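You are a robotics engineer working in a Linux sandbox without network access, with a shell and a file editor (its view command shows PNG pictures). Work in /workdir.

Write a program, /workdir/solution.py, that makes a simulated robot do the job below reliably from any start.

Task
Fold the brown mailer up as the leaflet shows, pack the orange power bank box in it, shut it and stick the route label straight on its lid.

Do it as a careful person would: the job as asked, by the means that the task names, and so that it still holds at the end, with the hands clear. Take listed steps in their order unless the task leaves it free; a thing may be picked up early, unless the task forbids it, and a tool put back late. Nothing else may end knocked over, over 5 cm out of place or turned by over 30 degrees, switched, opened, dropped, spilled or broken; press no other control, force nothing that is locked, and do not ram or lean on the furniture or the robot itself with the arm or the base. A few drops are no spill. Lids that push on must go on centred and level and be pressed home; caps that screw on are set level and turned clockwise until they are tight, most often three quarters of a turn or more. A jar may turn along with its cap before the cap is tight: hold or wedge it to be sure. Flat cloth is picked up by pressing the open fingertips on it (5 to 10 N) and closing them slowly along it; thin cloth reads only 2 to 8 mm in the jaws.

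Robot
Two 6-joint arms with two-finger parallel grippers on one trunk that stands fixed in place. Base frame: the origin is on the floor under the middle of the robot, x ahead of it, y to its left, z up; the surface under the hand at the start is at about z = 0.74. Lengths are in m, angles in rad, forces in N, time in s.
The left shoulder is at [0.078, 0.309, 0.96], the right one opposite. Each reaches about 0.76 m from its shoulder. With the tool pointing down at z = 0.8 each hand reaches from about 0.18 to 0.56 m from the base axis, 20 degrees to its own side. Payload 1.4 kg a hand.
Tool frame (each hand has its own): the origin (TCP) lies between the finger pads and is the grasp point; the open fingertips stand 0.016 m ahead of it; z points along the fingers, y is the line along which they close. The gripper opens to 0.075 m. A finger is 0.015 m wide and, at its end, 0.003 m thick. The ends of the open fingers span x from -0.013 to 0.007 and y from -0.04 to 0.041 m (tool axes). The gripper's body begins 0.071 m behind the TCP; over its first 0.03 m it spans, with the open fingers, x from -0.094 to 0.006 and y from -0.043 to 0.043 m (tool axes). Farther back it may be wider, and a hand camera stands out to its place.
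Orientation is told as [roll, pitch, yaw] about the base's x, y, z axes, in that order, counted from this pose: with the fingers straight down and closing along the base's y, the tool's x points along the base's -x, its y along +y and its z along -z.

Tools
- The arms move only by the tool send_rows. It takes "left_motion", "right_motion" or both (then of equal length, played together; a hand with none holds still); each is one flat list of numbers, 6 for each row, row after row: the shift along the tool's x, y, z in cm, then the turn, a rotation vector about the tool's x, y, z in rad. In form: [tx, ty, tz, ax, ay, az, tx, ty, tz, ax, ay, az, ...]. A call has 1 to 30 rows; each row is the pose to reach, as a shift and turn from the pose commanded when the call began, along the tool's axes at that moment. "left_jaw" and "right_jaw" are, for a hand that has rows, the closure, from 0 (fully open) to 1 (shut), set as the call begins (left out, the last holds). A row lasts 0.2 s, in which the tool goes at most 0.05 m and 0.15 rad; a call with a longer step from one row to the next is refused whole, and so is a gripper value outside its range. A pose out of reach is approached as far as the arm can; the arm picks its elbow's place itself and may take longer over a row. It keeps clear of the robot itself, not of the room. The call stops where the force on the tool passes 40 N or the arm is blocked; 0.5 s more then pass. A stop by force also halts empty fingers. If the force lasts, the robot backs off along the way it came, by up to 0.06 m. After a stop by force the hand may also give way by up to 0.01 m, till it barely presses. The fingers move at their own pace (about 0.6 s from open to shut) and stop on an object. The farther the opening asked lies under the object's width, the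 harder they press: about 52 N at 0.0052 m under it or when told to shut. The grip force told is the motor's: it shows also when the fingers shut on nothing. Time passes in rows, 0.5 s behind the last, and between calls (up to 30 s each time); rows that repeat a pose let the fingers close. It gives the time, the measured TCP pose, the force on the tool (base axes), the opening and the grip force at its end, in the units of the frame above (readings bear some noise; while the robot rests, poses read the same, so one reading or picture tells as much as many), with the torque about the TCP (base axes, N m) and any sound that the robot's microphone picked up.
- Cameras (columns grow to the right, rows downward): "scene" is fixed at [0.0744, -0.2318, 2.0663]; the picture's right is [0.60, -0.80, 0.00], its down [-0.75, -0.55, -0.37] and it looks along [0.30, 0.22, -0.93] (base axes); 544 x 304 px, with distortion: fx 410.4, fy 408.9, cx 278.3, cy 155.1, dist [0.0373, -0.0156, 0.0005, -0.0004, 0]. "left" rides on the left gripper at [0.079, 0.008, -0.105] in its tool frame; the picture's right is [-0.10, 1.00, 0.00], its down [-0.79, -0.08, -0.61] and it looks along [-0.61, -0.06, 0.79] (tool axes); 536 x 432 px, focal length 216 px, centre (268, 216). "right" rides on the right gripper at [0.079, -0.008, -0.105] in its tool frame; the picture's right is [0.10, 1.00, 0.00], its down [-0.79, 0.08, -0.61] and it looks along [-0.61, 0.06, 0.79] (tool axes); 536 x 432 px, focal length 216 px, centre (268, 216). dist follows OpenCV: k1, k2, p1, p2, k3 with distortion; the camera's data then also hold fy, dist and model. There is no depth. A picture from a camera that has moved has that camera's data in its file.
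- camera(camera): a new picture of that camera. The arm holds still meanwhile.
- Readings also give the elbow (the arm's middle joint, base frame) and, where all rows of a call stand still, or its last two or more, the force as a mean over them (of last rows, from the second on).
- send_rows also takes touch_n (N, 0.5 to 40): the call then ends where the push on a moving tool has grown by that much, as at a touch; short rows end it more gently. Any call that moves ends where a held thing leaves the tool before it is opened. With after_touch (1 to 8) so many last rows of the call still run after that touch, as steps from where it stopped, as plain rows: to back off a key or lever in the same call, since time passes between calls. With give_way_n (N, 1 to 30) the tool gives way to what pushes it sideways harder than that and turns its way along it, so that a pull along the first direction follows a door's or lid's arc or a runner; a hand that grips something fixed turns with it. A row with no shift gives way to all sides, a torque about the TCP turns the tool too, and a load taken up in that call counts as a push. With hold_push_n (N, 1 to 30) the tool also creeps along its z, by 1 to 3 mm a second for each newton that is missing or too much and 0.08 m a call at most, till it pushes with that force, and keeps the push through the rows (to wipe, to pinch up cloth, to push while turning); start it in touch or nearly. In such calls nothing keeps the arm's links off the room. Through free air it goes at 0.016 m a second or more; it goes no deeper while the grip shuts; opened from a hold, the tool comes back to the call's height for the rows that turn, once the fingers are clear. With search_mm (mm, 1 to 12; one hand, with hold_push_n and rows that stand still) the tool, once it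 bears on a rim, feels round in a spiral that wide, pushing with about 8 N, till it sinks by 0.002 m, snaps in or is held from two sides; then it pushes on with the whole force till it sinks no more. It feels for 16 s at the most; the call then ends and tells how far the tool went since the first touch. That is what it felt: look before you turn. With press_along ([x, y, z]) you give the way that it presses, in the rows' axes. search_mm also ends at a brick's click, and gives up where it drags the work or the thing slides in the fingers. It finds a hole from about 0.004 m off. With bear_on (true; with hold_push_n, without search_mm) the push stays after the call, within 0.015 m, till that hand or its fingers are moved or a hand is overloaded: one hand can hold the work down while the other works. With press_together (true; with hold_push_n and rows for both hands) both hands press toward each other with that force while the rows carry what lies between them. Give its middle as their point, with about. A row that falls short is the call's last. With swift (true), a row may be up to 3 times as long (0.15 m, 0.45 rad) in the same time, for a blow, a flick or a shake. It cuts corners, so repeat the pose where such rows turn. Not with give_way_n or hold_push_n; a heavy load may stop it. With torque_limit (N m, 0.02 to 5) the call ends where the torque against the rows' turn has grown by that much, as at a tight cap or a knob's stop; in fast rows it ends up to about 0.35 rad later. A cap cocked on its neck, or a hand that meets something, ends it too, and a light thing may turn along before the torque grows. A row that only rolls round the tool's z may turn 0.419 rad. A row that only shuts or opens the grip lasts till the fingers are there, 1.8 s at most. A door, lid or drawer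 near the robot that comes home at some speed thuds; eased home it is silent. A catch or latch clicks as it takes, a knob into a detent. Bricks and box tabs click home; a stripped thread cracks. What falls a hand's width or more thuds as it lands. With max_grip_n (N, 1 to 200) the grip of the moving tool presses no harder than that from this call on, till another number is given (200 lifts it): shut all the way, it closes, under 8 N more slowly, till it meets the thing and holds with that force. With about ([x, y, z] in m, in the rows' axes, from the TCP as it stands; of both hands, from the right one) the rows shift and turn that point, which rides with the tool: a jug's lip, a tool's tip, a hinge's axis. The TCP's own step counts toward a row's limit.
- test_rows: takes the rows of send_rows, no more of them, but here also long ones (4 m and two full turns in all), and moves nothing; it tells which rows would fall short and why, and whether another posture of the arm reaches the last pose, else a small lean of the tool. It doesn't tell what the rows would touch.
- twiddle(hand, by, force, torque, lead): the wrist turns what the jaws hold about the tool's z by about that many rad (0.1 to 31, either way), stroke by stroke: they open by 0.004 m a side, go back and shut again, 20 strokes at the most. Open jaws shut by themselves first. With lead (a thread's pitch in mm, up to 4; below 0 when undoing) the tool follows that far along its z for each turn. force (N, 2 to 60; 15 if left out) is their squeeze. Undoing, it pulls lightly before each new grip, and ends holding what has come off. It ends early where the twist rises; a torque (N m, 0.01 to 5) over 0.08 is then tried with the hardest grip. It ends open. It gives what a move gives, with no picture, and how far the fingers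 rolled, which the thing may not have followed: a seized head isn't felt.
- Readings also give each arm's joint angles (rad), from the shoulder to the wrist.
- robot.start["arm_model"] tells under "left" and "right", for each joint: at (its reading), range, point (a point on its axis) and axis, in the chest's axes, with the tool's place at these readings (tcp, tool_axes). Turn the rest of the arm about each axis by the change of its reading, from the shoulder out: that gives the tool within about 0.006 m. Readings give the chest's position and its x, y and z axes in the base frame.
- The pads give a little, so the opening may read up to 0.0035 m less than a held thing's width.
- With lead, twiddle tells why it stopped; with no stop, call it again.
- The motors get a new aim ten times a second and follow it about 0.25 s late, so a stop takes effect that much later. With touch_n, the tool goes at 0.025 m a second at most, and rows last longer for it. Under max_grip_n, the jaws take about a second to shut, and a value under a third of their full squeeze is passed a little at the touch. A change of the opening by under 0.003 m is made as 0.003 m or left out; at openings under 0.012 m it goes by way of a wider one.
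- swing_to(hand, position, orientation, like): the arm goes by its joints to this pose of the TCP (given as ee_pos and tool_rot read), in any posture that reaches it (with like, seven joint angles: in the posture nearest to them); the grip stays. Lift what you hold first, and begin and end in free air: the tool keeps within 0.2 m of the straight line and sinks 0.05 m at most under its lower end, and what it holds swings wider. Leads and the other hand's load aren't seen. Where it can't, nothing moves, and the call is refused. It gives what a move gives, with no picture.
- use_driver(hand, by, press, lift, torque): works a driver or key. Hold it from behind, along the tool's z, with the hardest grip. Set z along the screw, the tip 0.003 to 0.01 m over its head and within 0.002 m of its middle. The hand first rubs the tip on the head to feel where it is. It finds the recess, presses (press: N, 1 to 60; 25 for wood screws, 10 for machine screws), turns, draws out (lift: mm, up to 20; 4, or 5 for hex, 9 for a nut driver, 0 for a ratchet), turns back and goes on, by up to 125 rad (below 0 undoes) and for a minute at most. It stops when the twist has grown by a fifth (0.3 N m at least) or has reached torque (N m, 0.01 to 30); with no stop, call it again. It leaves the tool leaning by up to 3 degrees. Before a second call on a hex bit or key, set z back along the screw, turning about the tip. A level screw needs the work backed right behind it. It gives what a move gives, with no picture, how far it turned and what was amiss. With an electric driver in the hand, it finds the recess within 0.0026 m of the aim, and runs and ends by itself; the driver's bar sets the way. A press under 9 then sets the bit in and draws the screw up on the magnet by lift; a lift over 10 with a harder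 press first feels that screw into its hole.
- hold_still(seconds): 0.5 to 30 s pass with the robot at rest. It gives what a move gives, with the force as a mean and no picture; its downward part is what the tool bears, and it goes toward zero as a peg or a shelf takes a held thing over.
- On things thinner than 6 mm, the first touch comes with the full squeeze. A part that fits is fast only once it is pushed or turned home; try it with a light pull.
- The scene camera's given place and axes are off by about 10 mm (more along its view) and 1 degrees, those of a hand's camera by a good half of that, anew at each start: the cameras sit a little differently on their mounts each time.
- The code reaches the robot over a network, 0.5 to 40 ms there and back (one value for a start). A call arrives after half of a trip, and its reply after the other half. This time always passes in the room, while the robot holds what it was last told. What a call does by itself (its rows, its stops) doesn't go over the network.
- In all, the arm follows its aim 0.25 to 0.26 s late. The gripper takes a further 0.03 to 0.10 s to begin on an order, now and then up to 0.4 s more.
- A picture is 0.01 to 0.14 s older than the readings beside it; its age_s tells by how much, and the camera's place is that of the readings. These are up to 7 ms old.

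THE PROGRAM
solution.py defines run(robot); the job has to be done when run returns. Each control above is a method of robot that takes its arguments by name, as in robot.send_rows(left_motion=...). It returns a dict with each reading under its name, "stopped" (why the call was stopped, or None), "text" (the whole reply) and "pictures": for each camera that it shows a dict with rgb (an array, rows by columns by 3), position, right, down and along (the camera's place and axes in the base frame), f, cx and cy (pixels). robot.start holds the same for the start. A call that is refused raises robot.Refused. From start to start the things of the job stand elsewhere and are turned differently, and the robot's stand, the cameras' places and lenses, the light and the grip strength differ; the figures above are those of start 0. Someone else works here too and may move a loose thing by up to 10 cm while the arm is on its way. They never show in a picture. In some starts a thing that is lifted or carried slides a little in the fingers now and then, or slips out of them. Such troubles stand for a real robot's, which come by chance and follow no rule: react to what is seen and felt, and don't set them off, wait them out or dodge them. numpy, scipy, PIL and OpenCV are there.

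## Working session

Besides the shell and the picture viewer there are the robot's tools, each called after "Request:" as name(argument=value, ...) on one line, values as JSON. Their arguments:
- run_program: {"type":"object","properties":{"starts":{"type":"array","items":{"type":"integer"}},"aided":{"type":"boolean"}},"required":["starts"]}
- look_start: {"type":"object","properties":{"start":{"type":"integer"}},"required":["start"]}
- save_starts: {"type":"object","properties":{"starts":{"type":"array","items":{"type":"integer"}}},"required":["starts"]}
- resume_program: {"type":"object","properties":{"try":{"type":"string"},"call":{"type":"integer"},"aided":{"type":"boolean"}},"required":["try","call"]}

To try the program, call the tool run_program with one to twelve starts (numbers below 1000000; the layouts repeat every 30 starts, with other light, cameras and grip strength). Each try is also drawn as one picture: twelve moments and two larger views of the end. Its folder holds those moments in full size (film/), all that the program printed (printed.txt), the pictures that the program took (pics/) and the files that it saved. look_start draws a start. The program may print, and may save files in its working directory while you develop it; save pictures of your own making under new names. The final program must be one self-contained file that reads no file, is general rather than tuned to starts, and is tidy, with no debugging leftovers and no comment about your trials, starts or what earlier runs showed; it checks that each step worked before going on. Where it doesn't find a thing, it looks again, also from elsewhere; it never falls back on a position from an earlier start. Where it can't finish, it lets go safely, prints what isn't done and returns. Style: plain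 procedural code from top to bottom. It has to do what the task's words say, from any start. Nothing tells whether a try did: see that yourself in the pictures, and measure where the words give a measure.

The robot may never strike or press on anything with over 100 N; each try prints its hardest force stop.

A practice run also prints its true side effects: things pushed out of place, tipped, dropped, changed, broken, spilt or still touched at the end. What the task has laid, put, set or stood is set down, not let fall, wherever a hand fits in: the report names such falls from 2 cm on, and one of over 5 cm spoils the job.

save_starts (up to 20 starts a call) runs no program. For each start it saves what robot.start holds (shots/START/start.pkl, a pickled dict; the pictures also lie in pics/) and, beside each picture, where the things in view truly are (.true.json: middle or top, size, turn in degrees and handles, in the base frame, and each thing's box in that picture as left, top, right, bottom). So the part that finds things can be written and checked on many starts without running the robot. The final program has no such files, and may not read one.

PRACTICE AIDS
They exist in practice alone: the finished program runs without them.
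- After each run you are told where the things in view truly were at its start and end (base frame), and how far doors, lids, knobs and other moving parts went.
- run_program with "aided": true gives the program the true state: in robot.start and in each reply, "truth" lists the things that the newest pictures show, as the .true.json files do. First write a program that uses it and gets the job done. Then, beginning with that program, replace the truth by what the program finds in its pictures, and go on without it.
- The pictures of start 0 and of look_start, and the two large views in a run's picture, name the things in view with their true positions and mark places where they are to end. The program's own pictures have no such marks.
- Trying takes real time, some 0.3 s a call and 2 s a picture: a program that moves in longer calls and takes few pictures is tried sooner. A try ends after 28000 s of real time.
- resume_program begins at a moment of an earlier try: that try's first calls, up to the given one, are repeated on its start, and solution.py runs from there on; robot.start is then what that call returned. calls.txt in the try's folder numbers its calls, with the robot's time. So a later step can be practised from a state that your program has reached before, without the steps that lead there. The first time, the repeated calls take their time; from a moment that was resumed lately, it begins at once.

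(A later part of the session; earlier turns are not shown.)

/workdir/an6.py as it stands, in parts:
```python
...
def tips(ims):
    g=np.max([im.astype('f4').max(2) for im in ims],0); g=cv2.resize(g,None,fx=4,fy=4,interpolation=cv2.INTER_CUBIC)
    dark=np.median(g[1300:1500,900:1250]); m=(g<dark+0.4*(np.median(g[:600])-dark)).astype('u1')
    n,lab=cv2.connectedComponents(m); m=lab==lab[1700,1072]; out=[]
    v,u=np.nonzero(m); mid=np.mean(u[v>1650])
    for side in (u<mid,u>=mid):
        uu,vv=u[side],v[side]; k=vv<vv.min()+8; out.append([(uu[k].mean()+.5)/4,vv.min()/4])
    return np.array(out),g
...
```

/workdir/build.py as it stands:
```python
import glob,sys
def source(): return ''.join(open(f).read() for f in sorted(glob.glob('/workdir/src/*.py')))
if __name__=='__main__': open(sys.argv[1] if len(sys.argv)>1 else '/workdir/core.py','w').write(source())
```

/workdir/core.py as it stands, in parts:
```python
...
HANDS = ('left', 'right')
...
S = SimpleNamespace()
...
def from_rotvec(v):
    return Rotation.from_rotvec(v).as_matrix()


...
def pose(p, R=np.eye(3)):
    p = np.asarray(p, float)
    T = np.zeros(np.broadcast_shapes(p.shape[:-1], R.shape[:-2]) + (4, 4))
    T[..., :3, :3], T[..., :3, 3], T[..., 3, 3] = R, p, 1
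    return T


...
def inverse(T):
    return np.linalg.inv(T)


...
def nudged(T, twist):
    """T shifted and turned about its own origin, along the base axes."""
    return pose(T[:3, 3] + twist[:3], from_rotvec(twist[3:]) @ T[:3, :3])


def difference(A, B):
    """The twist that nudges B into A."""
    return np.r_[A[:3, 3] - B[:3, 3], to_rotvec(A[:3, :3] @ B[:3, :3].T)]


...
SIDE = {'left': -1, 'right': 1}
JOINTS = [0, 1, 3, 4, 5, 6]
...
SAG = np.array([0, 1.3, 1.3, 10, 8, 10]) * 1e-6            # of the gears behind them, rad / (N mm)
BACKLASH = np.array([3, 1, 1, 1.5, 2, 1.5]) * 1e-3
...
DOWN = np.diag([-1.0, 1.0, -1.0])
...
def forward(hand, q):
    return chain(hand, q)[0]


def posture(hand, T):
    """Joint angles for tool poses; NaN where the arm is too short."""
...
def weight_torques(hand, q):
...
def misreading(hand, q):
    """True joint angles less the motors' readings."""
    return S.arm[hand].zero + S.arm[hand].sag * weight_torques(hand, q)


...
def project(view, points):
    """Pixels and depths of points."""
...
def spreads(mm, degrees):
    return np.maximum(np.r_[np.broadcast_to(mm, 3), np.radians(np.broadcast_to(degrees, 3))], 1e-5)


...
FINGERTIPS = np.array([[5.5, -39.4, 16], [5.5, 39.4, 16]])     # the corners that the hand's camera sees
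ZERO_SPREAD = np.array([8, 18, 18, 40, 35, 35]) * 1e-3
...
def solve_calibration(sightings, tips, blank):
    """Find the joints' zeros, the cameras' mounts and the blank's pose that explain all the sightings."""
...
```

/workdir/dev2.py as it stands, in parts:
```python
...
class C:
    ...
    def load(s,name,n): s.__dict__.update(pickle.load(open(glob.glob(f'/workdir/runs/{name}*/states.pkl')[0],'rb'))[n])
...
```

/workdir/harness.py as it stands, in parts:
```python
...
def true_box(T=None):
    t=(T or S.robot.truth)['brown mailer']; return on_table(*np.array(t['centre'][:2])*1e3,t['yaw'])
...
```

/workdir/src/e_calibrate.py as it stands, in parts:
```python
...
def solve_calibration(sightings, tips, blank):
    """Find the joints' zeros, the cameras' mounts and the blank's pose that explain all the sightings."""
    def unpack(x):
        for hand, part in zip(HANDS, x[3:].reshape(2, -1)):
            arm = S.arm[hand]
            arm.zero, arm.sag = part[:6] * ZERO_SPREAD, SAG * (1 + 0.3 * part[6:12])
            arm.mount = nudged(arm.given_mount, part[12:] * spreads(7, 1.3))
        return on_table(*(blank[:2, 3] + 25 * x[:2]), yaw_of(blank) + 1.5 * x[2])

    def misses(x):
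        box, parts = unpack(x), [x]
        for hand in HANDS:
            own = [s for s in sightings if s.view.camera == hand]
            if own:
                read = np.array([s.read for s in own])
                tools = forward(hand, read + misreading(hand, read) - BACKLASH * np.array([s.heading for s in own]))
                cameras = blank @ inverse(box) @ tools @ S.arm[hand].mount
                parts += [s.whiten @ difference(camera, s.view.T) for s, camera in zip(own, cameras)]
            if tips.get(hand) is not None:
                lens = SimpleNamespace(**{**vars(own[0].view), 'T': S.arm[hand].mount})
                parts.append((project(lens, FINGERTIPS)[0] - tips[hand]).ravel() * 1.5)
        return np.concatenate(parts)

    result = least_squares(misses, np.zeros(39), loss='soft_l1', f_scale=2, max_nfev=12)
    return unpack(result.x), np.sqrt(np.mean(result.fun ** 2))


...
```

```bash
cd /workdir; python build.py; cat > t5.py <<'EOF'
from harness import *
import core
for n in (22,15,20):
    d=max(pickle.load(open(f'runs/034_start{n}/snaps.pkl','rb')).items())[1]; vars(S).update(d['S']); sg,tips=pickle.load(open(f'runs/034_start{n}/cal.pkl','rb'))
    P=pickle.load(open(f'runs/034_start{n}/pics.pkl','rb'))
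    blank=P[1]['box']; tb=true_box(d['truth'])
    print(n,'truth first',difference(true_box(P[0]['truth']),tb)*[1,1,1,57,57,57],'blank',difference(blank,tb)*[1,1,1,57,57,57])
    box,mis=solve_calibration(sg,tips,blank); print(n,'%.2f'%mis,difference(box,tb)*[1,1,1,57,57,57])
    for s in sg:
        h=s.view.camera
        e=difference(blank@inverse(box)@forward(h,s.read+misreading(h,s.read)-BACKLASH*s.heading)@S.arm[h].mount,s.view.T)
        sd=np.sqrt(np.diag(np.linalg.inv(s.whiten.T@s.whiten)))*[1,1,1,57,57,57]
        print('  ',h[0],np.round(s.read,1),e*[1,1,1,57,57,57],sd,'%.1f'%np.linalg.norm(s.whiten@e), (s.lag*1e3).astype(int))
EOF
python t5.py
```

```text
22 truth first [0. 0. 0. 0. 0. 0.] blank [16.4 23.5 -0.   0.  -0.  -0.7]
22 1.00 [ 6.4 11.5  0.   0.   0.   1.8]
   l [ 0.7  0.5  1.7  0.9  1.9 -1.9] [ 0.4  2.2 -0.2 -0.5  0.   0. ] [1.4 1.3 1.  0.2 0.3 0.2] 2.2 [  2  25 -26 -17  16 -19]
   l [-0.   0.9  0.9  1.3  1.2 -1.4] [ 0.7 -0.8  0.1  0.2  0.1 -0.2] [1.5 1.1 1.7 0.2 0.2 0.2] 1.2 [  0  30 -30  27 -19  20]
   l [-0.1 -0.   2.3  0.4  1.1 -0.6] [ 2.   0.3 -0.1  0.   0.2 -0. ] [1.1 0.9 1.2 0.2 0.2 0.2] 1.9 [ -7 -19  12 -29 -18  18]
   l [ 0.9  0.4  2.   0.1  2.  -0.3] [ 1.   1.8 -2.1 -0.7  0.5  0.2] [2.8 1.9 1.7 0.3 0.4 0.4] 3.4 [  2  27 -40 -14  24  17]
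   l [1.2 0.9 1.1 1.3 2.2 0. ] [ 1.1  5.   1.2 -0.9  0.5 -0.3] [1.4 1.2 1.1 0.2 0.3 0.2] 4.8 [  6  27 -21  27  21  16]
   l [0.3 0.9 0.8 1.3 1.3 0.3] [-1.   0.7 -1.4 -0.1 -0.1 -0.1] [1.7 1.8 1.8 0.4 0.4 0.2] 1.4 [  0  22 -10  15 -20  21]
   l [ 0.6  0.3  2.3 -0.2  1.3  1.3] [ 0.9 -1.   1.9 -0.2  0.6  0.2] [1.1 2.4 1.1 0.4 0.3 0.3] 2.7 [ 10 -29  20 -37 -14  18]
   l [1.  0.4 1.8 0.8 2.3 1.4] [ 0.3  1.1  2.1 -0.6  0.4 -0.1] [1.4 2.5 1.9 0.3 0.4 0.3] 2.3 [ 10  27 -29  35  25  22]
   l [-0.1  0.1  2.2  0.5  0.8  1.6] [ 0.9  1.9 -0.8  0.1  0.  -0.2] [1.4 1.5 1.2 0.3 0.2 0.2] 2.8 [ -4 -28  22 -34 -22  23]
   l [0.5 0.8 1.  1.3 1.6 2. ] [-0.   2.  -0.2 -0.1  0.2 -0.2] [1.9 1.6 1.2 0.3 0.3 0.2] 2.5 [  4  34 -34  31  24  19]
   r [ 1.2  1.   1.   1.3  2.1 -1.9] [-0.8 -1.9  1.1  0.2 -0.1  0.1] [1.2 1.  1.  0.2 0.3 0.2] 2.1 [  2  23 -14   6  17 -16]
   r [ 0.3  0.7  1.1  1.3  1.5 -1.7] [-0.8  0.4 -1.4  0.3 -0.1  0.4] [1.4 1.1 1.2 0.2 0.3 0.2] 3.1 [ -4 -33  11 -12 -18  10]
   r [ 0.1 -0.1  2.5  0.6  1.  -1.4] [ 2.1 -1.1  2.7 -0.2  0.3  0.2] [1.3 0.9 1.3 0.2 0.2 0.2] 3.2 [ -4 -26  15 -20 -18  23]
   r [ 1.   0.2  2.4 -0.1  1.8 -1. ] [-0.3 -1.3 -0.3  0.3  0.  -0.1] [1.5 1.2 1.8 0.3 0.3 0.2] 1.5 [  2  22 -24 -25  21  11]
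   r [ 0.8  0.8  1.1  1.3  1.2 -0.2] [-1.  -1.  -0.1  0.3 -0.1 -0.1] [2.3 1.7 1.4 0.4 0.4 0.2] 1.2 [ -7  22 -13  20 -18  20]
   r [0.3 0.2 2.  0.3 1.2 0.4] [ 2.3 -4.4 -1.7  0.6  0.4  0.4] [1.3 2.  1.9 0.3 0.4 0.2] 3.2 [ -8 -32  18 -23 -19  21]
   r [1.  0.9 0.8 1.4 2.3 1.1] [ 1.7 -4.   2.4  0.5  0.3  0.3] [1.5 2.4 2.  0.3 0.4 0.3] 2.4 [  5  28 -22  31  22  24]
   r [-0.2 -0.1  2.5  0.6  0.9  1.6] [ 4.1 -2.7  2.2  0.2  0.8  0.1] [2.4 3.1 2.3 0.5 0.5 0.2] 2.1 [ -6 -16  17 -28 -20  23]
   r [ 0.8 -0.2  2.4  0.4  1.8  1.6] [ 1.   0.5  2.2  0.1  0.4 -0.2] [1.3 1.8 2.1 0.3 0.4 0.2] 1.4 [ 10 -15 -24 -18  19  19]
   r [0.5 1.  0.8 1.4 1.3 1.8] [ 0.2  0.1 -0.8  0.1  0.1  0.1] [1.3 1.5 0.9 0.3 0.3 0.2] 1.1 [ -8  25 -20  18 -18  17]
15 truth first [0. 0. 0. 0. 0. 0.] blank [-12.3   0.8   0.    0.    0.   -0.3]
15 1.14 [-12.    9.7   0.    0.    0.    1.3]
   l [ 0.8  0.8  1.4  0.8  2.1 -1.9] [ 2.8 -0.7  0.6  0.1  0.8  0.1] [2.  1.7 0.9 0.3 0.4 0.2] 2.1 [  1  24 -26 -13  18 -21]
   l [ 0.5  0.8  1.   1.2  1.  -1.9] [ 3.1 -3.5 -2.2 -0.2  0.4 -0.3] [2.4 2.1 1.7 0.4 0.4 0.3] 5.0 [ -6  36 -42  33 -26  10]
   l [ 0.2 -0.3  2.7 -0.   1.3 -1.8] [-0.1 -0.   3.   0.4  0.2  0. ] [1.2 1.  1.4 0.2 0.3 0.2] 2.6 [-19 -24  14 -18   7   6]
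   l [ 0.3  0.9  1.2  1.2  1.  -0.1] [ 1.4 -0.3  0.3 -0.1  0.8  0. ] [1.3 1.1 1.2 0.2 0.3 0.2] 2.9 [  4  28 -26  25 -19  16]
   l [ 0.8  0.1  2.1  0.3  2.1 -0.1] [ 0.8  1.3  2.6 -0.2  0.3  0.1] [1.1 1.3 1.5 0.2 0.2 0.2] 2.6 [  8 -24  20 -25  24  12]
   l [ 0.1 -0.   2.4  0.2  0.9 -0.1] [-0.8  0.1  2.9  0.1  0.1 -0.1] [1.1 1.1 1.3 0.2 0.2 0.2] 2.8 [ -9 -23  15 -19 -27  11]
   l [ 0.7  0.   2.4 -0.1  1.7  1.3] [ 0.3 -0.8  1.2  0.1  0.2  0.4] [1.  1.7 1.3 0.2 0.2 0.2] 2.2 [  5  12  -6 -18  19  18]
   l [0.1 0.6 1.6 1.1 0.8 1.4] [-0.3 -0.2 -1.  -0.1  0.3 -0.1] [1.9 1.8 1.2 0.3 0.3 0.2] 2.6 [ -6  18  -8  16 -21   8]
   l [-0.2 -0.1  2.7  0.   1.   1.5] [ 0.3 -0.4  6.   0.4  0.5 -0. ] [1.7 1.5 2.5 0.3 0.4 0.2] 3.3 [ -7 -23  17 -24  17  14]
   l [1.  0.9 1.  0.9 2.2 1.8] [ 3.9 -1.1  3.9 -0.3  0.5  0.3] [1.  0.9 1.3 0.2 0.2 0.2] 4.8 [-4 19 -3 11 22 12]
   r [ 0.9  0.6  1.7  0.6  2.1 -1.9] [ 1.7  0.5  1.7 -0.1  0.3  0.1] [1.3 1.3 1.  0.2 0.3 0.2] 1.9 [  6  16 -10 -24  24 -12]
   r [ 0.5  1.   0.9  1.1  1.3 -1.9] [ 0.7  0.9 -4.1  0.2  0.4  0.3] [1.3 0.9 0.9 0.2 0.3 0.2] 5.3 [ -2  25 -11  16 -24  13]
   r [ 0.3  0.3  2.2 -0.2  1.3 -1.8] [-0.5 -0.   1.1 -0.2 -0.1 -0. ] [1.1 0.9 1.5 0.2 0.3 0.2] 1.2 [-10 -24  16 -37 -23   9]
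   r [ 1.   1.   0.8  0.9  2.2 -0.6] [ 3.  -2.   1.6  0.1  0.6 -0.1] [4.2 2.6 3.2 0.3 0.8 0.4] 2.3 [  3  29 -19  24  22  18]
   r [ 0.2  0.7  1.4  1.3  0.9 -0.5] [ 0.2 -0.4  0.3  0.2  0.1  0.2] [1.4 1.2 2.1 0.2 0.3 0.2] 1.6 [ -3 -26  -2  36 -24   7]
   r [ 0.9  0.5  1.8  0.1  1.7 -0.1] [ 1.5 -3.9  2.1  0.3  0.3  0.1] [1.7 2.8 1.9 0.2 0.4 0.4] 3.0 [ -2 -33  13 -22  22  10]
   r [1.1 0.9 0.8 1.2 2.3 0.9] [ 2.1  2.6  2.5  0.   0.5 -0.3] [1.  1.7 1.4 0.2 0.2 0.2] 3.5 [  5  39 -39  32  22  18]
   r [0.6 0.9 1.  1.2 1.2 1.5] [0.9 1.7 0.3 0.2 0.3 0.1] [1.4 1.6 1.3 0.3 0.3 0.2] 3.1 [ -8  30  13  15 -27  12]
   r [-0.1  0.1  2.3  0.4  0.9  1.7] [ 2.9 -0.9  3.4 -0.3  0.6  0.1] [2.8 2.7 2.7 0.4 0.6 0.2] 2.1 [ -4 -22  20 -38 -19  21]
   r [0.8 0.1 2.2 0.4 2.1 1.8] [-0.2  3.5  2.6 -0.7  0.3 -0.6] [1.2 3.2 3.1 0.3 0.4 0.4] 2.7 [  5  14 -22 -20  28  15]
20 truth first [0. 0. 0. 0. 0. 0.] blank [14.3 -8.5  0.  -0.  -0.   0.4]
20 3.00 [  1.  -10.9   0.    0.    0.   -1.2]
   l [ 0.3  0.5  1.6  0.9  1.7 -1.9] [ 1.5  1.5 -0.4 -0.2  0.2 -0. ] [1.6 1.7 1.  0.3 0.3 0.2] 1.4 [  2  25 -30 -11  16 -22]
   l [-1.  -0.1  2.3  1.1  0.9 -1.8] [-0.1 -0.6  1.7  0.3  0.2  0. ] [1.1 1.1 1.3 0.2 0.2 0.2] 2.0 [  0 -20  16   9 -22  11]
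   l [-0.   0.2  2.2  0.3  1.1 -1.2] [ 0.1  0.9 -2.5 -0.5 -0.1 -0. ] [2.8 2.  2.1 0.5 0.3 0.4] 1.7 [  4  14 -12 -29  17  18]
   l [ 0.8  0.4  2.   1.   2.3 -0.5] [ 2.5  2.6  2.8 -0.7  0.6 -0.1] [1.2 1.2 1.1 0.2 0.2 0.2] 4.0 [  4  20 -20  19  24  16]
   l [-0.4  0.9  1.1  1.3  1.  -0.2] [-1.7 -0.2 -2.7 -0.2 -0.3 -0.1] [1.4 1.2 1.8 0.3 0.4 0.2] 2.3 [  1  31 -27  24 -26  15]
   l [ 0.3 -0.2  2.5  0.2  1.6  0.2] [-0.3  2.6  0.  -0.2 -0.  -0.1] [1.  3.  1.4 0.3 0.3 0.4] 1.5 [ 12 -22  15 -19  20  16]
   l [0.2 0.8 1.  1.4 1.5 1.5] [ 1.9  0.5  0.5 -0.2  0.3 -0.1] [1.2 1.3 1.2 0.3 0.2 0.2] 1.9 [ -8  29 -26  20 -18  17]
   l [0.9 0.3 1.9 1.1 2.3 1.7] [ 2.3  0.1  2.8 -0.3  0.4  0.1] [1.2 1.1 1.2 0.2 0.2 0.2] 3.2 [  9 -26  16 -16  22  22]
   l [-0.9  0.6  1.9  1.   0.9  1.8] [-2.9 -0.7  0.8  0.4 -0.   0.2] [1.5 1.1 1.4 0.3 0.3 0.2] 3.1 [ -4  19 -13 -15 -14  12]
   l [-0.1  0.2  2.5 -0.1  1.2  1.9] [ 1.3 -0.4  0.9 -0.   0.2 -0.1] [1.1 1.1 0.9 0.2 0.2 0.2] 1.7 [ 10 -20  14 -27  20  16]
   r [ 0.9  0.7  1.5  0.3  1.1 -1.9] [ 0.2 -1.9 -3.3  0.1  0.1 -0.4] [1.  0.9 1.1 0.2 0.2 0.2] 3.9 [  1  33 -21 -28 -15 -17]
   r [ 0.7  1.1  0.6  1.3  1.1 -1.8] [ 9.3  6.9 16.5  2.7 -2.1  0.1] [1.1 0.9 1.1 0.2 0.2 0.2] 33.5 [ -5  23 -29 119  12  15]
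   r [ 1.   0.4  1.9  0.3  1.7 -1.5] [ 0.3 -0.3  2.8 -0.7  0.6 -0. ] [1.2 1.  1.3 0.2 0.2 0.2] 4.5 [  8 -31  22 -31  23  16]
   r [ 1.2  1.   1.   0.9  2.2 -1.3] [-1.8 -1.1 -1.6 -0.2  0.8 -0. ] [1.3 1.2 1.3 0.2 0.3 0.2] 6.3 [  5  32 -24  24  22  14]
   r [1.  0.1 2.1 0.4 1.7 0.1] [ 1.3  0.3  6.1 -0.1  0.   0.2] [1.5 1.2 1.9 0.2 0.2 0.2] 4.7 [ -6 -21  17 -31 -18  15]
   r [1.3 1.2 0.5 0.9 1.8 0.1] [ 0.4  2.7  7.   0.7  0.4 -0. ] [1.5 1.3 1.8 0.3 0.3 0.3] 10.0 [  3  23 -66  38  18   5]
   r [0.7 1.1 0.8 1.2 1.  0.2] [ 0.3  0.4 -2.1  0.3  0.3  0.7] [1.1 0.9 1.4 0.2 0.2 0.2] 4.4 [  2 -50  37  11 -21  17]
   r [1.  0.3 1.9 0.2 1.9 1.2] [-1.4  3.2  6.6 -0.6  0.2 -0.4] [1.4 1.5 2.2 0.3 0.3 0.3] 3.7 [  2 -29  18 -30  16   9]
   r [0.6 0.5 1.9 0.1 1.  1.7] [-0.2 -0.8 -1.9 -0.2  0.  -0.1] [1.5 1.1 1.4 0.2 0.3 0.2] 2.8 [ -6  21 -18  14 -27  12]
   r [1.2 0.8 1.1 0.9 2.1 2. ] [-1.6 -0.1 -1.6 -0.1  0.6 -0.1] [1.2 2.3 1.4 0.3 0.3 0.3] 5.0 [  2  31 -27  29  25  13]
```

```bash
cd /workdir; sed -i 's/max_nfev=12)/max_nfev=200)/' src/e_calibrate.py; python build.py; time python t4.py; cat runs/034_start20/printed.txt; sed -n 25,36p runs/034_start20/calls.txt | cut -c1-200
```

```text
22 1.00 [ 6.4 11.5  0.   0.   0.   1.8]
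   left [-22.6  -6.1   0.    2.7  29.4 -60.8] [0.7 1.  1.1 0.7 1. ] [-1.9  1.9 -0.7  0.4  0.1  0.2] [ 0.2  0.  -0.2 -0.1]
   right [ 24.7  -9.2  -9.1 -65.6 -30.1 -57.5] [0.9 0.9 0.8 0.9 1. ] [-14.1   4.    9.    0.3  -0.6   0. ] [ 0.4  0.2 -0.4  0.3]
22 1.01 [ 6.4 11.8  0.   0.   0.   1.8]
   left [-23.2  -5.8   0.8   1.9  29.5 -50.6] [0.7 1.  1.1 0.6 1. ] [-2.   3.1 -1.1  0.4  0.1  0.8] [-0.3  0.3 -1.1 -0.9]
   right [ 25.5  -9.2 -10.  -65.1 -29.9 -39.3] [0.9 0.9 0.9 1.  1. ] [-13.7   1.9   9.3   0.3  -0.7  -1. ] [1.9 0.  0.8 2.3]
   rms [1.2 2.1 1.5 0.4 0.2 0.2] max [4.1 4.7 2.4 0.8 0.8 0.4]
15 1.14 [-12.    9.7   0.    0.    0.    1.3]
   left [-18.   -3.5   6.5  62.1  14.1  35.3] [0.6 1.2 1.2 1.1 1. ] [14.  -4.2 -6.3  0.1  0.1 -0.2] [ 0.5  0.2 -0.3  0.2]
   right [14.9 -4.7  6.4 10.  -4.8 33.1] [0.6 1.  1.2 1.1 1. ] [ 4.  -1.6  2.7 -0.1  0.2  1. ] [ 0.7  0.3 -0.4 -0.2]
15 1.15 [-12.    9.1   0.    0.    0.    1.2]
   left [-17.   -3.    5.1  62.8  14.1  32.9] [0.6 1.2 1.2 1.1 1. ] [14.3 -4.5 -6.   0.1  0.1 -0.3] [ 0.6  0.6 -0.   0.8]
   right [14.2 -4.4  7.1  9.4 -4.6 34.2] [0.6 1.  1.2 1.1 1. ] [ 4.1 -1.9  2.2 -0.2  0.2  0.9] [ 1.3 -0.  -0.3 -0.5]
   rms [1.3 1.8 2.2 0.3 0.2 0.2] max [3.8 4.2 6.1 0.7 0.8 0.6]
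20 3.00 [  1.  -10.9   0.    0.    0.   -1.2]
   left [ 20.1  -7.9  -0.7 -14.5 -15.5 -16.1] [0.5 1.  0.9 0.7 1. ] [ 1.1 -0.6  0.8 -0.2 -0.3  0.3] [ 0.3 -0.3 -0.5 -0. ]
   right [-43.4  23.9 -36.7 105.6   6.6 -62.5] [1.1 1.1 1.  0.7 1. ] [-1.9 -1.4  2.8  0.  -0.5 -0.3] [ 0.1  1.  -0.2  1.3]
20 3.03 [ 0.4 -9.4  0.   0.   0.  -1.1]
   left [ 17.   -7.9   2.1 -17.4 -15.6 -14.9] [0.6 1.  0.9 0.6 1. ] [ 1.  -0.2 -0.2 -0.2 -0.3  0.4] [ 0.3 -1.2 -1.2 -1. ]
   right [-41.4  19.9 -39.5 109.2   6.6 -54.1] [1.2 1.1 1.1 0.8 1. ] [-1.3 -2.7  5.2 -0.  -0.4 -0.9] [0.1 3.7 1.  5.1]
   rms [2.4 1.9 4.4 0.7 0.6 0.2] max [ 8.5  6.8 16.2  2.7  2.2  0.7]
20 {'left': array([208.9, 197.9, 329.6, 187. ]), 'right': array([206.9, 182.7, 329.4, 193.6])} 3.00 [  1.  -10.9   0.    0.    0.   -1.2]
== snap 50 calibrated t=110
25 51.0 s camera
26 54.5 s send_rows
27 54.5 s camera
28 60.2 s send_rows
29 66.8 s send_rows
30 70.3 s send_rows
31 70.3 s camera
32 73.5 s send_rows
33 73.5 s camera
34 77.4 s send_rows
35 77.4 s camera
36 81.3 s send_rows
real	0m5.535s
user	0m5.590s
sys	0m0.136s
```

```bash
cd /workdir; cat > t5.py <<'EOF'
from harness import *
import core
def model(h,s,p,ex):
    arm=S.arm[h]
    q=s.read+p[:6]*ZERO_SPREAD+SAG*(1+.3*p[6:12])*weight_torques(h,s.read)-BACKLASH*s.heading*(1+p[18:24]*ex.get('back',0))
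    T=forward(h,q)
    T=nudged(T,np.r_[p[24:27]*ex.get('base',0),0,0,0])
    B=pose([60,-300*SIDE[h],960]); T=B@pose([0,0,0],from_rotvec(p[27:30]*ex.get('tilt',0)))@inverse(B)@T
    return T@nudged(arm.given_mount,p[12:18]*spreads(7,1.3))
for n in (22,15,20):
    d=max(pickle.load(open(f'runs/034_start{n}/snaps.pkl','rb')).items())[1]; vars(S).update(d['S']); sg,tips=pickle.load(open(f'runs/034_start{n}/cal.pkl','rb'))
    P=pickle.load(open(f'runs/034_start{n}/pics.pkl','rb'))
    blank=P[1]['box']; tb=true_box(d['truth'])
    print(n,d['truth']['brown mailer'],P[1]['picture']['f'],P[1]['picture'].get('dist'))
    sg=[s for s in sg if np.abs(s.lag).max()<.06]
    for h in HANDS:
      own=[s for s in sg if s.view.camera==h]
      for ex in ({},{'back':1},{'base':10},{'tilt':.02},{'base':10,'tilt':.02,'back':1}):
        f=lambda p:np.concatenate([p]+[s.whiten@difference(blank@inverse(tb)@model(h,s,p,ex),s.view.T) for s in own])
        r=least_squares(f,np.zeros(30)); p=r.x
        E=np.array([difference(blank@inverse(tb)@model(h,s,p,ex),s.view.T)*[1,1,1,57,57,57] for s in own])
        print('  ',h[0],'%6.1f'%(2*r.cost),p[:6]*ZERO_SPREAD*1e3,p[12:18]*spreads(7,1.3)*[1,1,1,57,57,57],p[24:27]*ex.get('base',0),p[27:30]*ex.get('tilt',0)*1e3,np.sqrt((E**2).mean(0)),list(ex))
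EOF
python t5.py
```

```text
22 {'name': 'brown mailer', 'centre': [0.358, -0.009, 0.741], 'size': [0.176, 0.103, 0.003], 'yaw': -56.0, 'tilt': 0, 'foot_top_z': [0.74, 0.743]} 215.7 None
   l  130.6 [  9.5   3.2 -15.    8.9  29.3 -47.9] [-2.7  3.4  0.9  0.3  0.2  0.9] [0. 0. 0.] [0. 0. 0.] [1.5 2.7 1.4 0.5 0.3 0.2] []
   l  119.9 [  9.4   4.7 -16.5   9.5  29.1 -48.4] [-2.5  3.4  0.3  0.3  0.2  0.9] [0. 0. 0.] [0. 0. 0.] [1.3 2.5 1.4 0.5 0.3 0.2] ['back']
   l   51.7 [ -0.2  -5.9   5.6  -2.6  29.  -54.5] [-1.8  3.7 -2.2  0.3  0.1  1. ] [ 2.4 -6.6  0.9] [0. 0. 0.] [1.2 1.1 1.2 0.3 0.4 0.2] ['base']
   l   84.4 [  1.7  21.7 -11.9   3.9  28.7 -45.6] [-2.7  3.5 -0.1  0.4  0.2  0.8] [ 0.  0. -0.] [ -2.5 -18.6 -10.5] [1.8 2.1 1.2 0.3 0.3 0.1] ['tilt']
   l   25.4 [  0.3   6.3   2.7  -0.1  28.  -52.7] [-2.1  3.7 -2.5  0.4  0.2  1. ] [ 1.9 -6.  -0.9] [ -2.1 -15.7  -1.8] [0.7 1.  0.7 0.1 0.1 0.1] ['base', 'tilt', 'back']
   r  392.4 [  9.6 -49.3  45.5 -85.4 -29.2 -28.3] [-14.9   2.1   3.    0.4  -0.6  -0.8] [0. 0. 0.] [0. 0. 0.] [5.1 3.9 1.6 0.5 0.8 0.4] []
   r  335.3 [  9.8 -57.   51.3 -84.4 -29.2 -27.2] [-15.3   2.1   5.3   0.3  -0.6  -0.7] [0. 0. 0.] [0. 0. 0.] [4.5 3.5 1.6 0.5 0.7 0.4] ['back']
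   r   54.0 [-11.5 -14.1  -9.1 -62.1 -29.9 -41.8] [-13.7   2.    7.9   0.3  -0.7  -1.1] [-16.5   1.   -2.3] [0. 0. 0.] [1.2 1.7 1.5 0.3 0.3 0.2] ['base']
   r  353.7 [  1.5 -61.8  46.7 -83.5 -34.5 -25.6] [-14.5   1.9   3.8   0.4  -0.7  -0.7] [-0.  0.  0.] [-14.7   3.7   9.2] [4.4 4.2 1.6 0.6 0.6 0.4] ['tilt']
   r   41.7 [ -1.5 -11.8  -4.5 -64.7 -31.8 -40.4] [-13.7   2.1   8.5   0.3  -0.7  -1.1] [-16.3   0.9  -1.8] [-1.  -5.7 -9.2] [1.1 1.6 1.3 0.2 0.2 0.2] ['base', 'tilt', 'back']
15 {'name': 'brown mailer', 'centre': [0.533, 0.051, 0.741], 'size': [0.176, 0.103, 0.003], 'yaw': 101.0, 'tilt': 0, 'foot_top_z': [0.74, 0.743]} 215.7 None
   l  385.3 [-13.4  42.6 -57.5  83.4  14.2  20.9] [14.3 -4.5 -0.8 -0.1  0.2 -0.1] [0. 0. 0.] [0. 0. 0.] [3.9 2.9 4.2 0.6 0.5 0.4] []
   l  327.1 [-14.5  34.6 -57.7  87.8  14.8  19.5] [14.2 -4.1  1.  -0.1  0.1 -0.1] [0. 0. 0.] [0. 0. 0.] [4.1 2.8 3.8 0.5 0.6 0.3] ['back']
   l   85.2 [  3.9 -19.7  -9.2  88.5  13.7  31.8] [14.3 -4.6 -7.9  0.1  0.1 -0.4] [17.4  0.2 -9.5] [0. 0. 0.] [1.5 1.1 1.9 0.2 0.4 0.2] ['base']
   l  371.2 [ -1.8  56.5 -57.2  81.4  14.9  21.1] [14.2 -4.5 -1.3 -0.1  0.2 -0.1] [-0. -0.  0.] [ -5.9 -10.2  11.4] [3.7 3.1 4.3 0.6 0.5 0.4] ['tilt']
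   l   44.5 [ 1.1 -4.6 -4.  82.9  9.  37. ] [13.7 -4.9 -6.1 -0.   0.  -0.5] [17.6  2.3 -8.7] [  0.9 -18.   -6.9] [0.8 1.1 1.5 0.1 0.2 0.1] ['base', 'tilt', 'back']
   r  103.6 [-10.4   7.9 -10.5  15.9  -4.6  31.8] [ 3.8 -1.9  3.7 -0.1  0.2  0.9] [0. 0. 0.] [0. 0. 0.] [1.3 2.1 2.4 0.3 0.3 0.3] []
   r   84.6 [-10.9  -1.7  -9.7  20.1  -5.6  31.6] [ 3.5 -2.   5.8 -0.1  0.2  0.9] [0. 0. 0.] [0. 0. 0.] [1.4 1.8 2.4 0.3 0.3 0.2] ['back']
   r   72.2 [ -5.8 -20.9   3.9  25.3  -4.7  34.5] [ 3.7 -1.8  0.8 -0.2  0.2  0.9] [ 5.8  0.8 -7.5] [0. 0. 0.] [1.4 2.1 1.9 0.2 0.4 0.2] ['base']
   r   86.0 [-1.3 16.8 -8.4 14.3 -8.6 34.6] [ 3.8 -1.8  3.8 -0.1  0.2  0.9] [ 0. -0.  0.] [ -2.2 -10.   -8.3] [1.2 2.2 2.  0.3 0.2 0.3] ['tilt']
   r   31.5 [ -0.4 -11.3   7.4  24.9 -11.1  39.3] [ 3.2 -1.7  3.4 -0.2  0.2  1.1] [ 6.  -0.7 -7. ] [ -0.1 -16.8  -2.6] [1.2 1.7 1.  0.2 0.2 0.2] ['base', 'tilt', 'back']
20 {'name': 'brown mailer', 'centre': [0.437, 0.27, 0.741], 'size': [0.176, 0.103, 0.003], 'yaw': 131.0, 'tilt': 0, 'foot_top_z': [0.74, 0.743]} 215.7 None
   l   95.1 [ -6.6 -10.4   6.9 -20.5 -15.7 -18.3] [ 1.3 -0.  -1.1 -0.2 -0.4  0.4] [0. 0. 0.] [0. 0. 0.] [2.6 1.5 2.  0.3 0.4 0.1] []
   l   91.1 [ -6.3 -11.    8.1 -21.9 -15.7 -17.8] [ 1.2 -0.  -1.2 -0.2 -0.4  0.4] [0. 0. 0.] [0. 0. 0.] [2.6 1.5 1.9 0.3 0.4 0.1] ['back']
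   l   55.2 [  2.2 -14.6  -0.7  -9.4 -15.1 -12.1] [ 0.9 -0.3 -0.9 -0.2 -0.3  0.3] [-0.8  3.7 -3.2] [0. 0. 0.] [1.3 1.4 1.7 0.4 0.3 0.1] ['base']
   l   77.1 [ -0.7  -2.5   8.7 -24.2 -16.7 -16.6] [ 1.1  0.1 -1.6 -0.2 -0.3  0.4] [-0.  0. -0.] [ 3.5 -8.5  4.4] [2.5 1.5 1.7 0.2 0.3 0.1] ['tilt']
   l   19.7 [  0.7  -3.6  -3.2  -9.  -16.1  -9.1] [ 0.6 -0.2 -1.1 -0.1 -0.2  0.2] [-1.7  4.1 -4.4] [  4.9 -13.7  -4.4] [0.9 1.1 1.  0.2 0.1 0.1] ['base', 'tilt', 'back']
   r  288.3 [-35.   46.1 -69.6 110.5   5.6 -60.4] [-2.3 -4.   8.7 -0.  -0.3 -1.1] [0. 0. 0.] [0. 0. 0.] [2.5 2.4 3.9 0.6 0.5 0.4] []
   r  256.3 [-36.1  41.5 -72.7 115.5   4.9 -60.8] [-2.1 -3.5  8.8  0.1 -0.3 -1.2] [0. 0. 0.] [0. 0. 0.] [2.3 2.3 4.  0.7 0.4 0.3] ['back']
   r  103.6 [-18.5   2.2 -13.6 104.    8.4 -49.6] [-2.1 -3.6  3.9 -0.1 -0.5 -0.9] [15.   5.  -4.3] [0. 0. 0.] [1.3 1.1 2.2 0.3 0.3 0.3] ['base']
   r  266.2 [ -4.8  55.5 -69.5 109.9   1.1 -58.6] [-2.3 -3.9  8.5  0.  -0.3 -1.1] [-0.  0. -0.] [  2.6  -9.6 -30.3] [2.6 2.4 3.8 0.6 0.5 0.4] ['tilt']
   r   68.1 [ -2.2   5.8 -16.8 109.4  -1.6 -43.3] [-1.9 -3.2  3.8  0.  -0.5 -0.8] [16.   4.2 -6.4] [ -3.3 -15.7 -13.9] [1.2 1.2 1.4 0.3 0.1 0.2] ['base', 'tilt', 'back']
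```

```bash
cd /workdir; cat > t6.py <<'EOF'
from harness import *
import core
def tool(h,read,heading,p):
    q=read+p[:6]*ZERO_SPREAD+SAG*(1+.3*p[6:12])*weight_torques(h,read)-BACKLASH*heading*(1+p[18:24])
    T=forward(h,q)
    B=pose([60,-300*SIDE[h],960]); return B@pose(p[24:27]*15,from_rotvec(p[27:30]*[.02,.02,0]))@inverse(B)@T
for n in (22,15,20):
    d=max(pickle.load(open(f'runs/034_start{n}/snaps.pkl','rb')).items())[1]; vars(S).update(d['S']); sg,tips=pickle.load(open(f'runs/034_start{n}/cal.pkl','rb'))
    P=pickle.load(open(f'runs/034_start{n}/pics.pkl','rb')); st=pickle.load(open(f'shots/{n}/start.pkl','rb'))
    blank=P[1]['box']; tb=true_box(d['truth'])
    sg=[s for s in sg if np.abs(s.lag).max()<.06]
    for h in HANDS:
        own=[s for s in sg if s.view.camera==h]; arm=S.arm[h]
        mount=lambda p:nudged(arm.given_mount,p[12:18]*spreads(7,1.3))
        res=lambda p,s:difference(blank@inverse(tb)@tool(h,s.read,s.heading,p)@mount(p),s.view.T)
        f=lambda p:np.concatenate([p,(project(SimpleNamespace(**{**vars(own[0].view),'T':mount(p)}),FINGERTIPS)[0]-tips[h]).ravel()*1.5]+[s.whiten@res(p,s) for s in own])
        r=least_squares(f,np.zeros(30)); p=r.x
        print(n,h[0],'%6.1f'%(2*r.cost),p[:6]*ZERO_SPREAD*1e3,1+.3*p[7:12],BACKLASH*1e3*(1+p[18:24]),p[24:27]*15,p[27:29]*20)
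        q0=np.array(st[h+'_joint angles'])[JOINTS]; s=-SIDE[h]
        qs=[q0]+[posture(h,pose([x,y*s,z],DOWN)) for x,y,z in ((300,300,800),(450,300,800),(350,100,800),(400,0,760),(350,300,950),(300,500,800))]
        print('     ',*[np.round(difference(tool(h,q,0,p),forward(h,q))[:3]).astype(int) for q in qs])
        print('     ',*[np.round(difference(tool(h,q,0,p),forward(h,q))[3:]*57,1) for q in qs[:4]])
EOF
python t6.py
```

```text
22 l   28.4 [  1.6   8.    2.1  -1.1  27.5 -66.8] [0.8 1.  1.  1.  1. ] [2.2 1.6 0.5 2.  2.8 1.2] [ 1.2 -5.8  0.7] [ -1.6 -15.5]
      [ 2  2 -2] [-1  1  1] [-1  1 -1] [ 2  3 -2] [ 2  4 -4] [0 1 0] [-2 -2 -1]
      [ 1.9 -0.7 -3.9] [ 1.5  0.2 -3.9] [ 1.5  0.5 -3.9] [ 1.9 -0.6 -3.9]
22 r   44.6 [ -9.8 -12.4  -3.5 -65.2 -31.9 -57.1] [0.9 0.9 0.8 1.  1. ] [1.6 0.7 0.9 0.6 2.4 1.8] [-16.1   0.6  -1.6] [-1.2 -6. ]
      [-3 -9 -1] [ 2  1 -1] [ 1 -1 -1] [-2  8 -1] [-3  8 -1] [ 0  0 -1] [ -1 -10  -1]
      [-1.1 -4.4  2.8] [ 1.6 -4.5  2.8] [ 1.6 -4.1  2.8] [ 3.4 -2.8  2.8]
15 l   43.4 [ 7.7 -5.  -4.1 83.3  9.  39.2] [0.9 1.  1.2 1.1 1. ] [0.9 2.1 0.3 1.2 3.9 2. ] [17.6  2.1 -8.5] [  0.8 -18. ]
      [-1 10 -2] [1 0 0] [ 0 -1  0] [ 2 10 -2] [ 3 13 -3] [-2  0  0] [  4 -12  -1]
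      [2.9 3.  1.8] [0.7 3.7 1.8] [0.7 4.  1.8] [3.1 2.9 1.8]
15 r   32.5 [ -2.9 -11.7   7.3  25.3 -11.1  38.7] [0.7 0.9 1.1 1.1 1. ] [1.  1.6 0.3 1.8 4.6 2.5] [ 6.1 -0.8 -6.9] [ -0.2 -16.9]
      [-1  6 -3] [-1  2 -2] [-1  2  0] [ 0 -3 -2] [ 2 -5 -2] [-3  2 -2] [ 1  7 -3]
      [ 1.3  0.3 -2.4] [ 0.6  0.7 -2.4] [ 0.6  1.  -2.4] [-0.4  0.9 -2.4]
20 l   24.3 [  4.3  -0.5  -6.2  -9.1 -16.   -9.9] [0.7 0.9 0.9 1.2 1. ] [2.7 1.3 0.5 1.6 2.8 1.6] [-2.8  4.2 -2.7] [  4.6 -13.3]
      [ 2  5 -2] [ 2  2 -1] [ 1  1 -1] [-1  1 -2] [-2  2 -3] [0 1 0] [ 3  3 -1]
      [-0.  -1.7 -0.8] [-0.6 -1.2 -0.8] [-0.6 -0.9 -0.8] [-0.6 -0.5 -0.8]
20 r   76.2 [-13.8   6.8 -16.8 113.3  -1.7 -58.3] [0.9 1.  0.8 1.  1. ] [1.8 2.  0.6 0.8 0.6 1.1] [17.6  4.  -8.9] [ -0.3 -19. ]
      [-6  3  2] [-3 -1  1] [-5 -3  0] [  2 -15  -1] [  4 -19  -3] [-6 -2  1] [-2 13 -2]
      [1.7 5.2 2.5] [0.3 5.3 2.5] [0.3 5.6 2.5] [-3.2  4.8  2.5]
```

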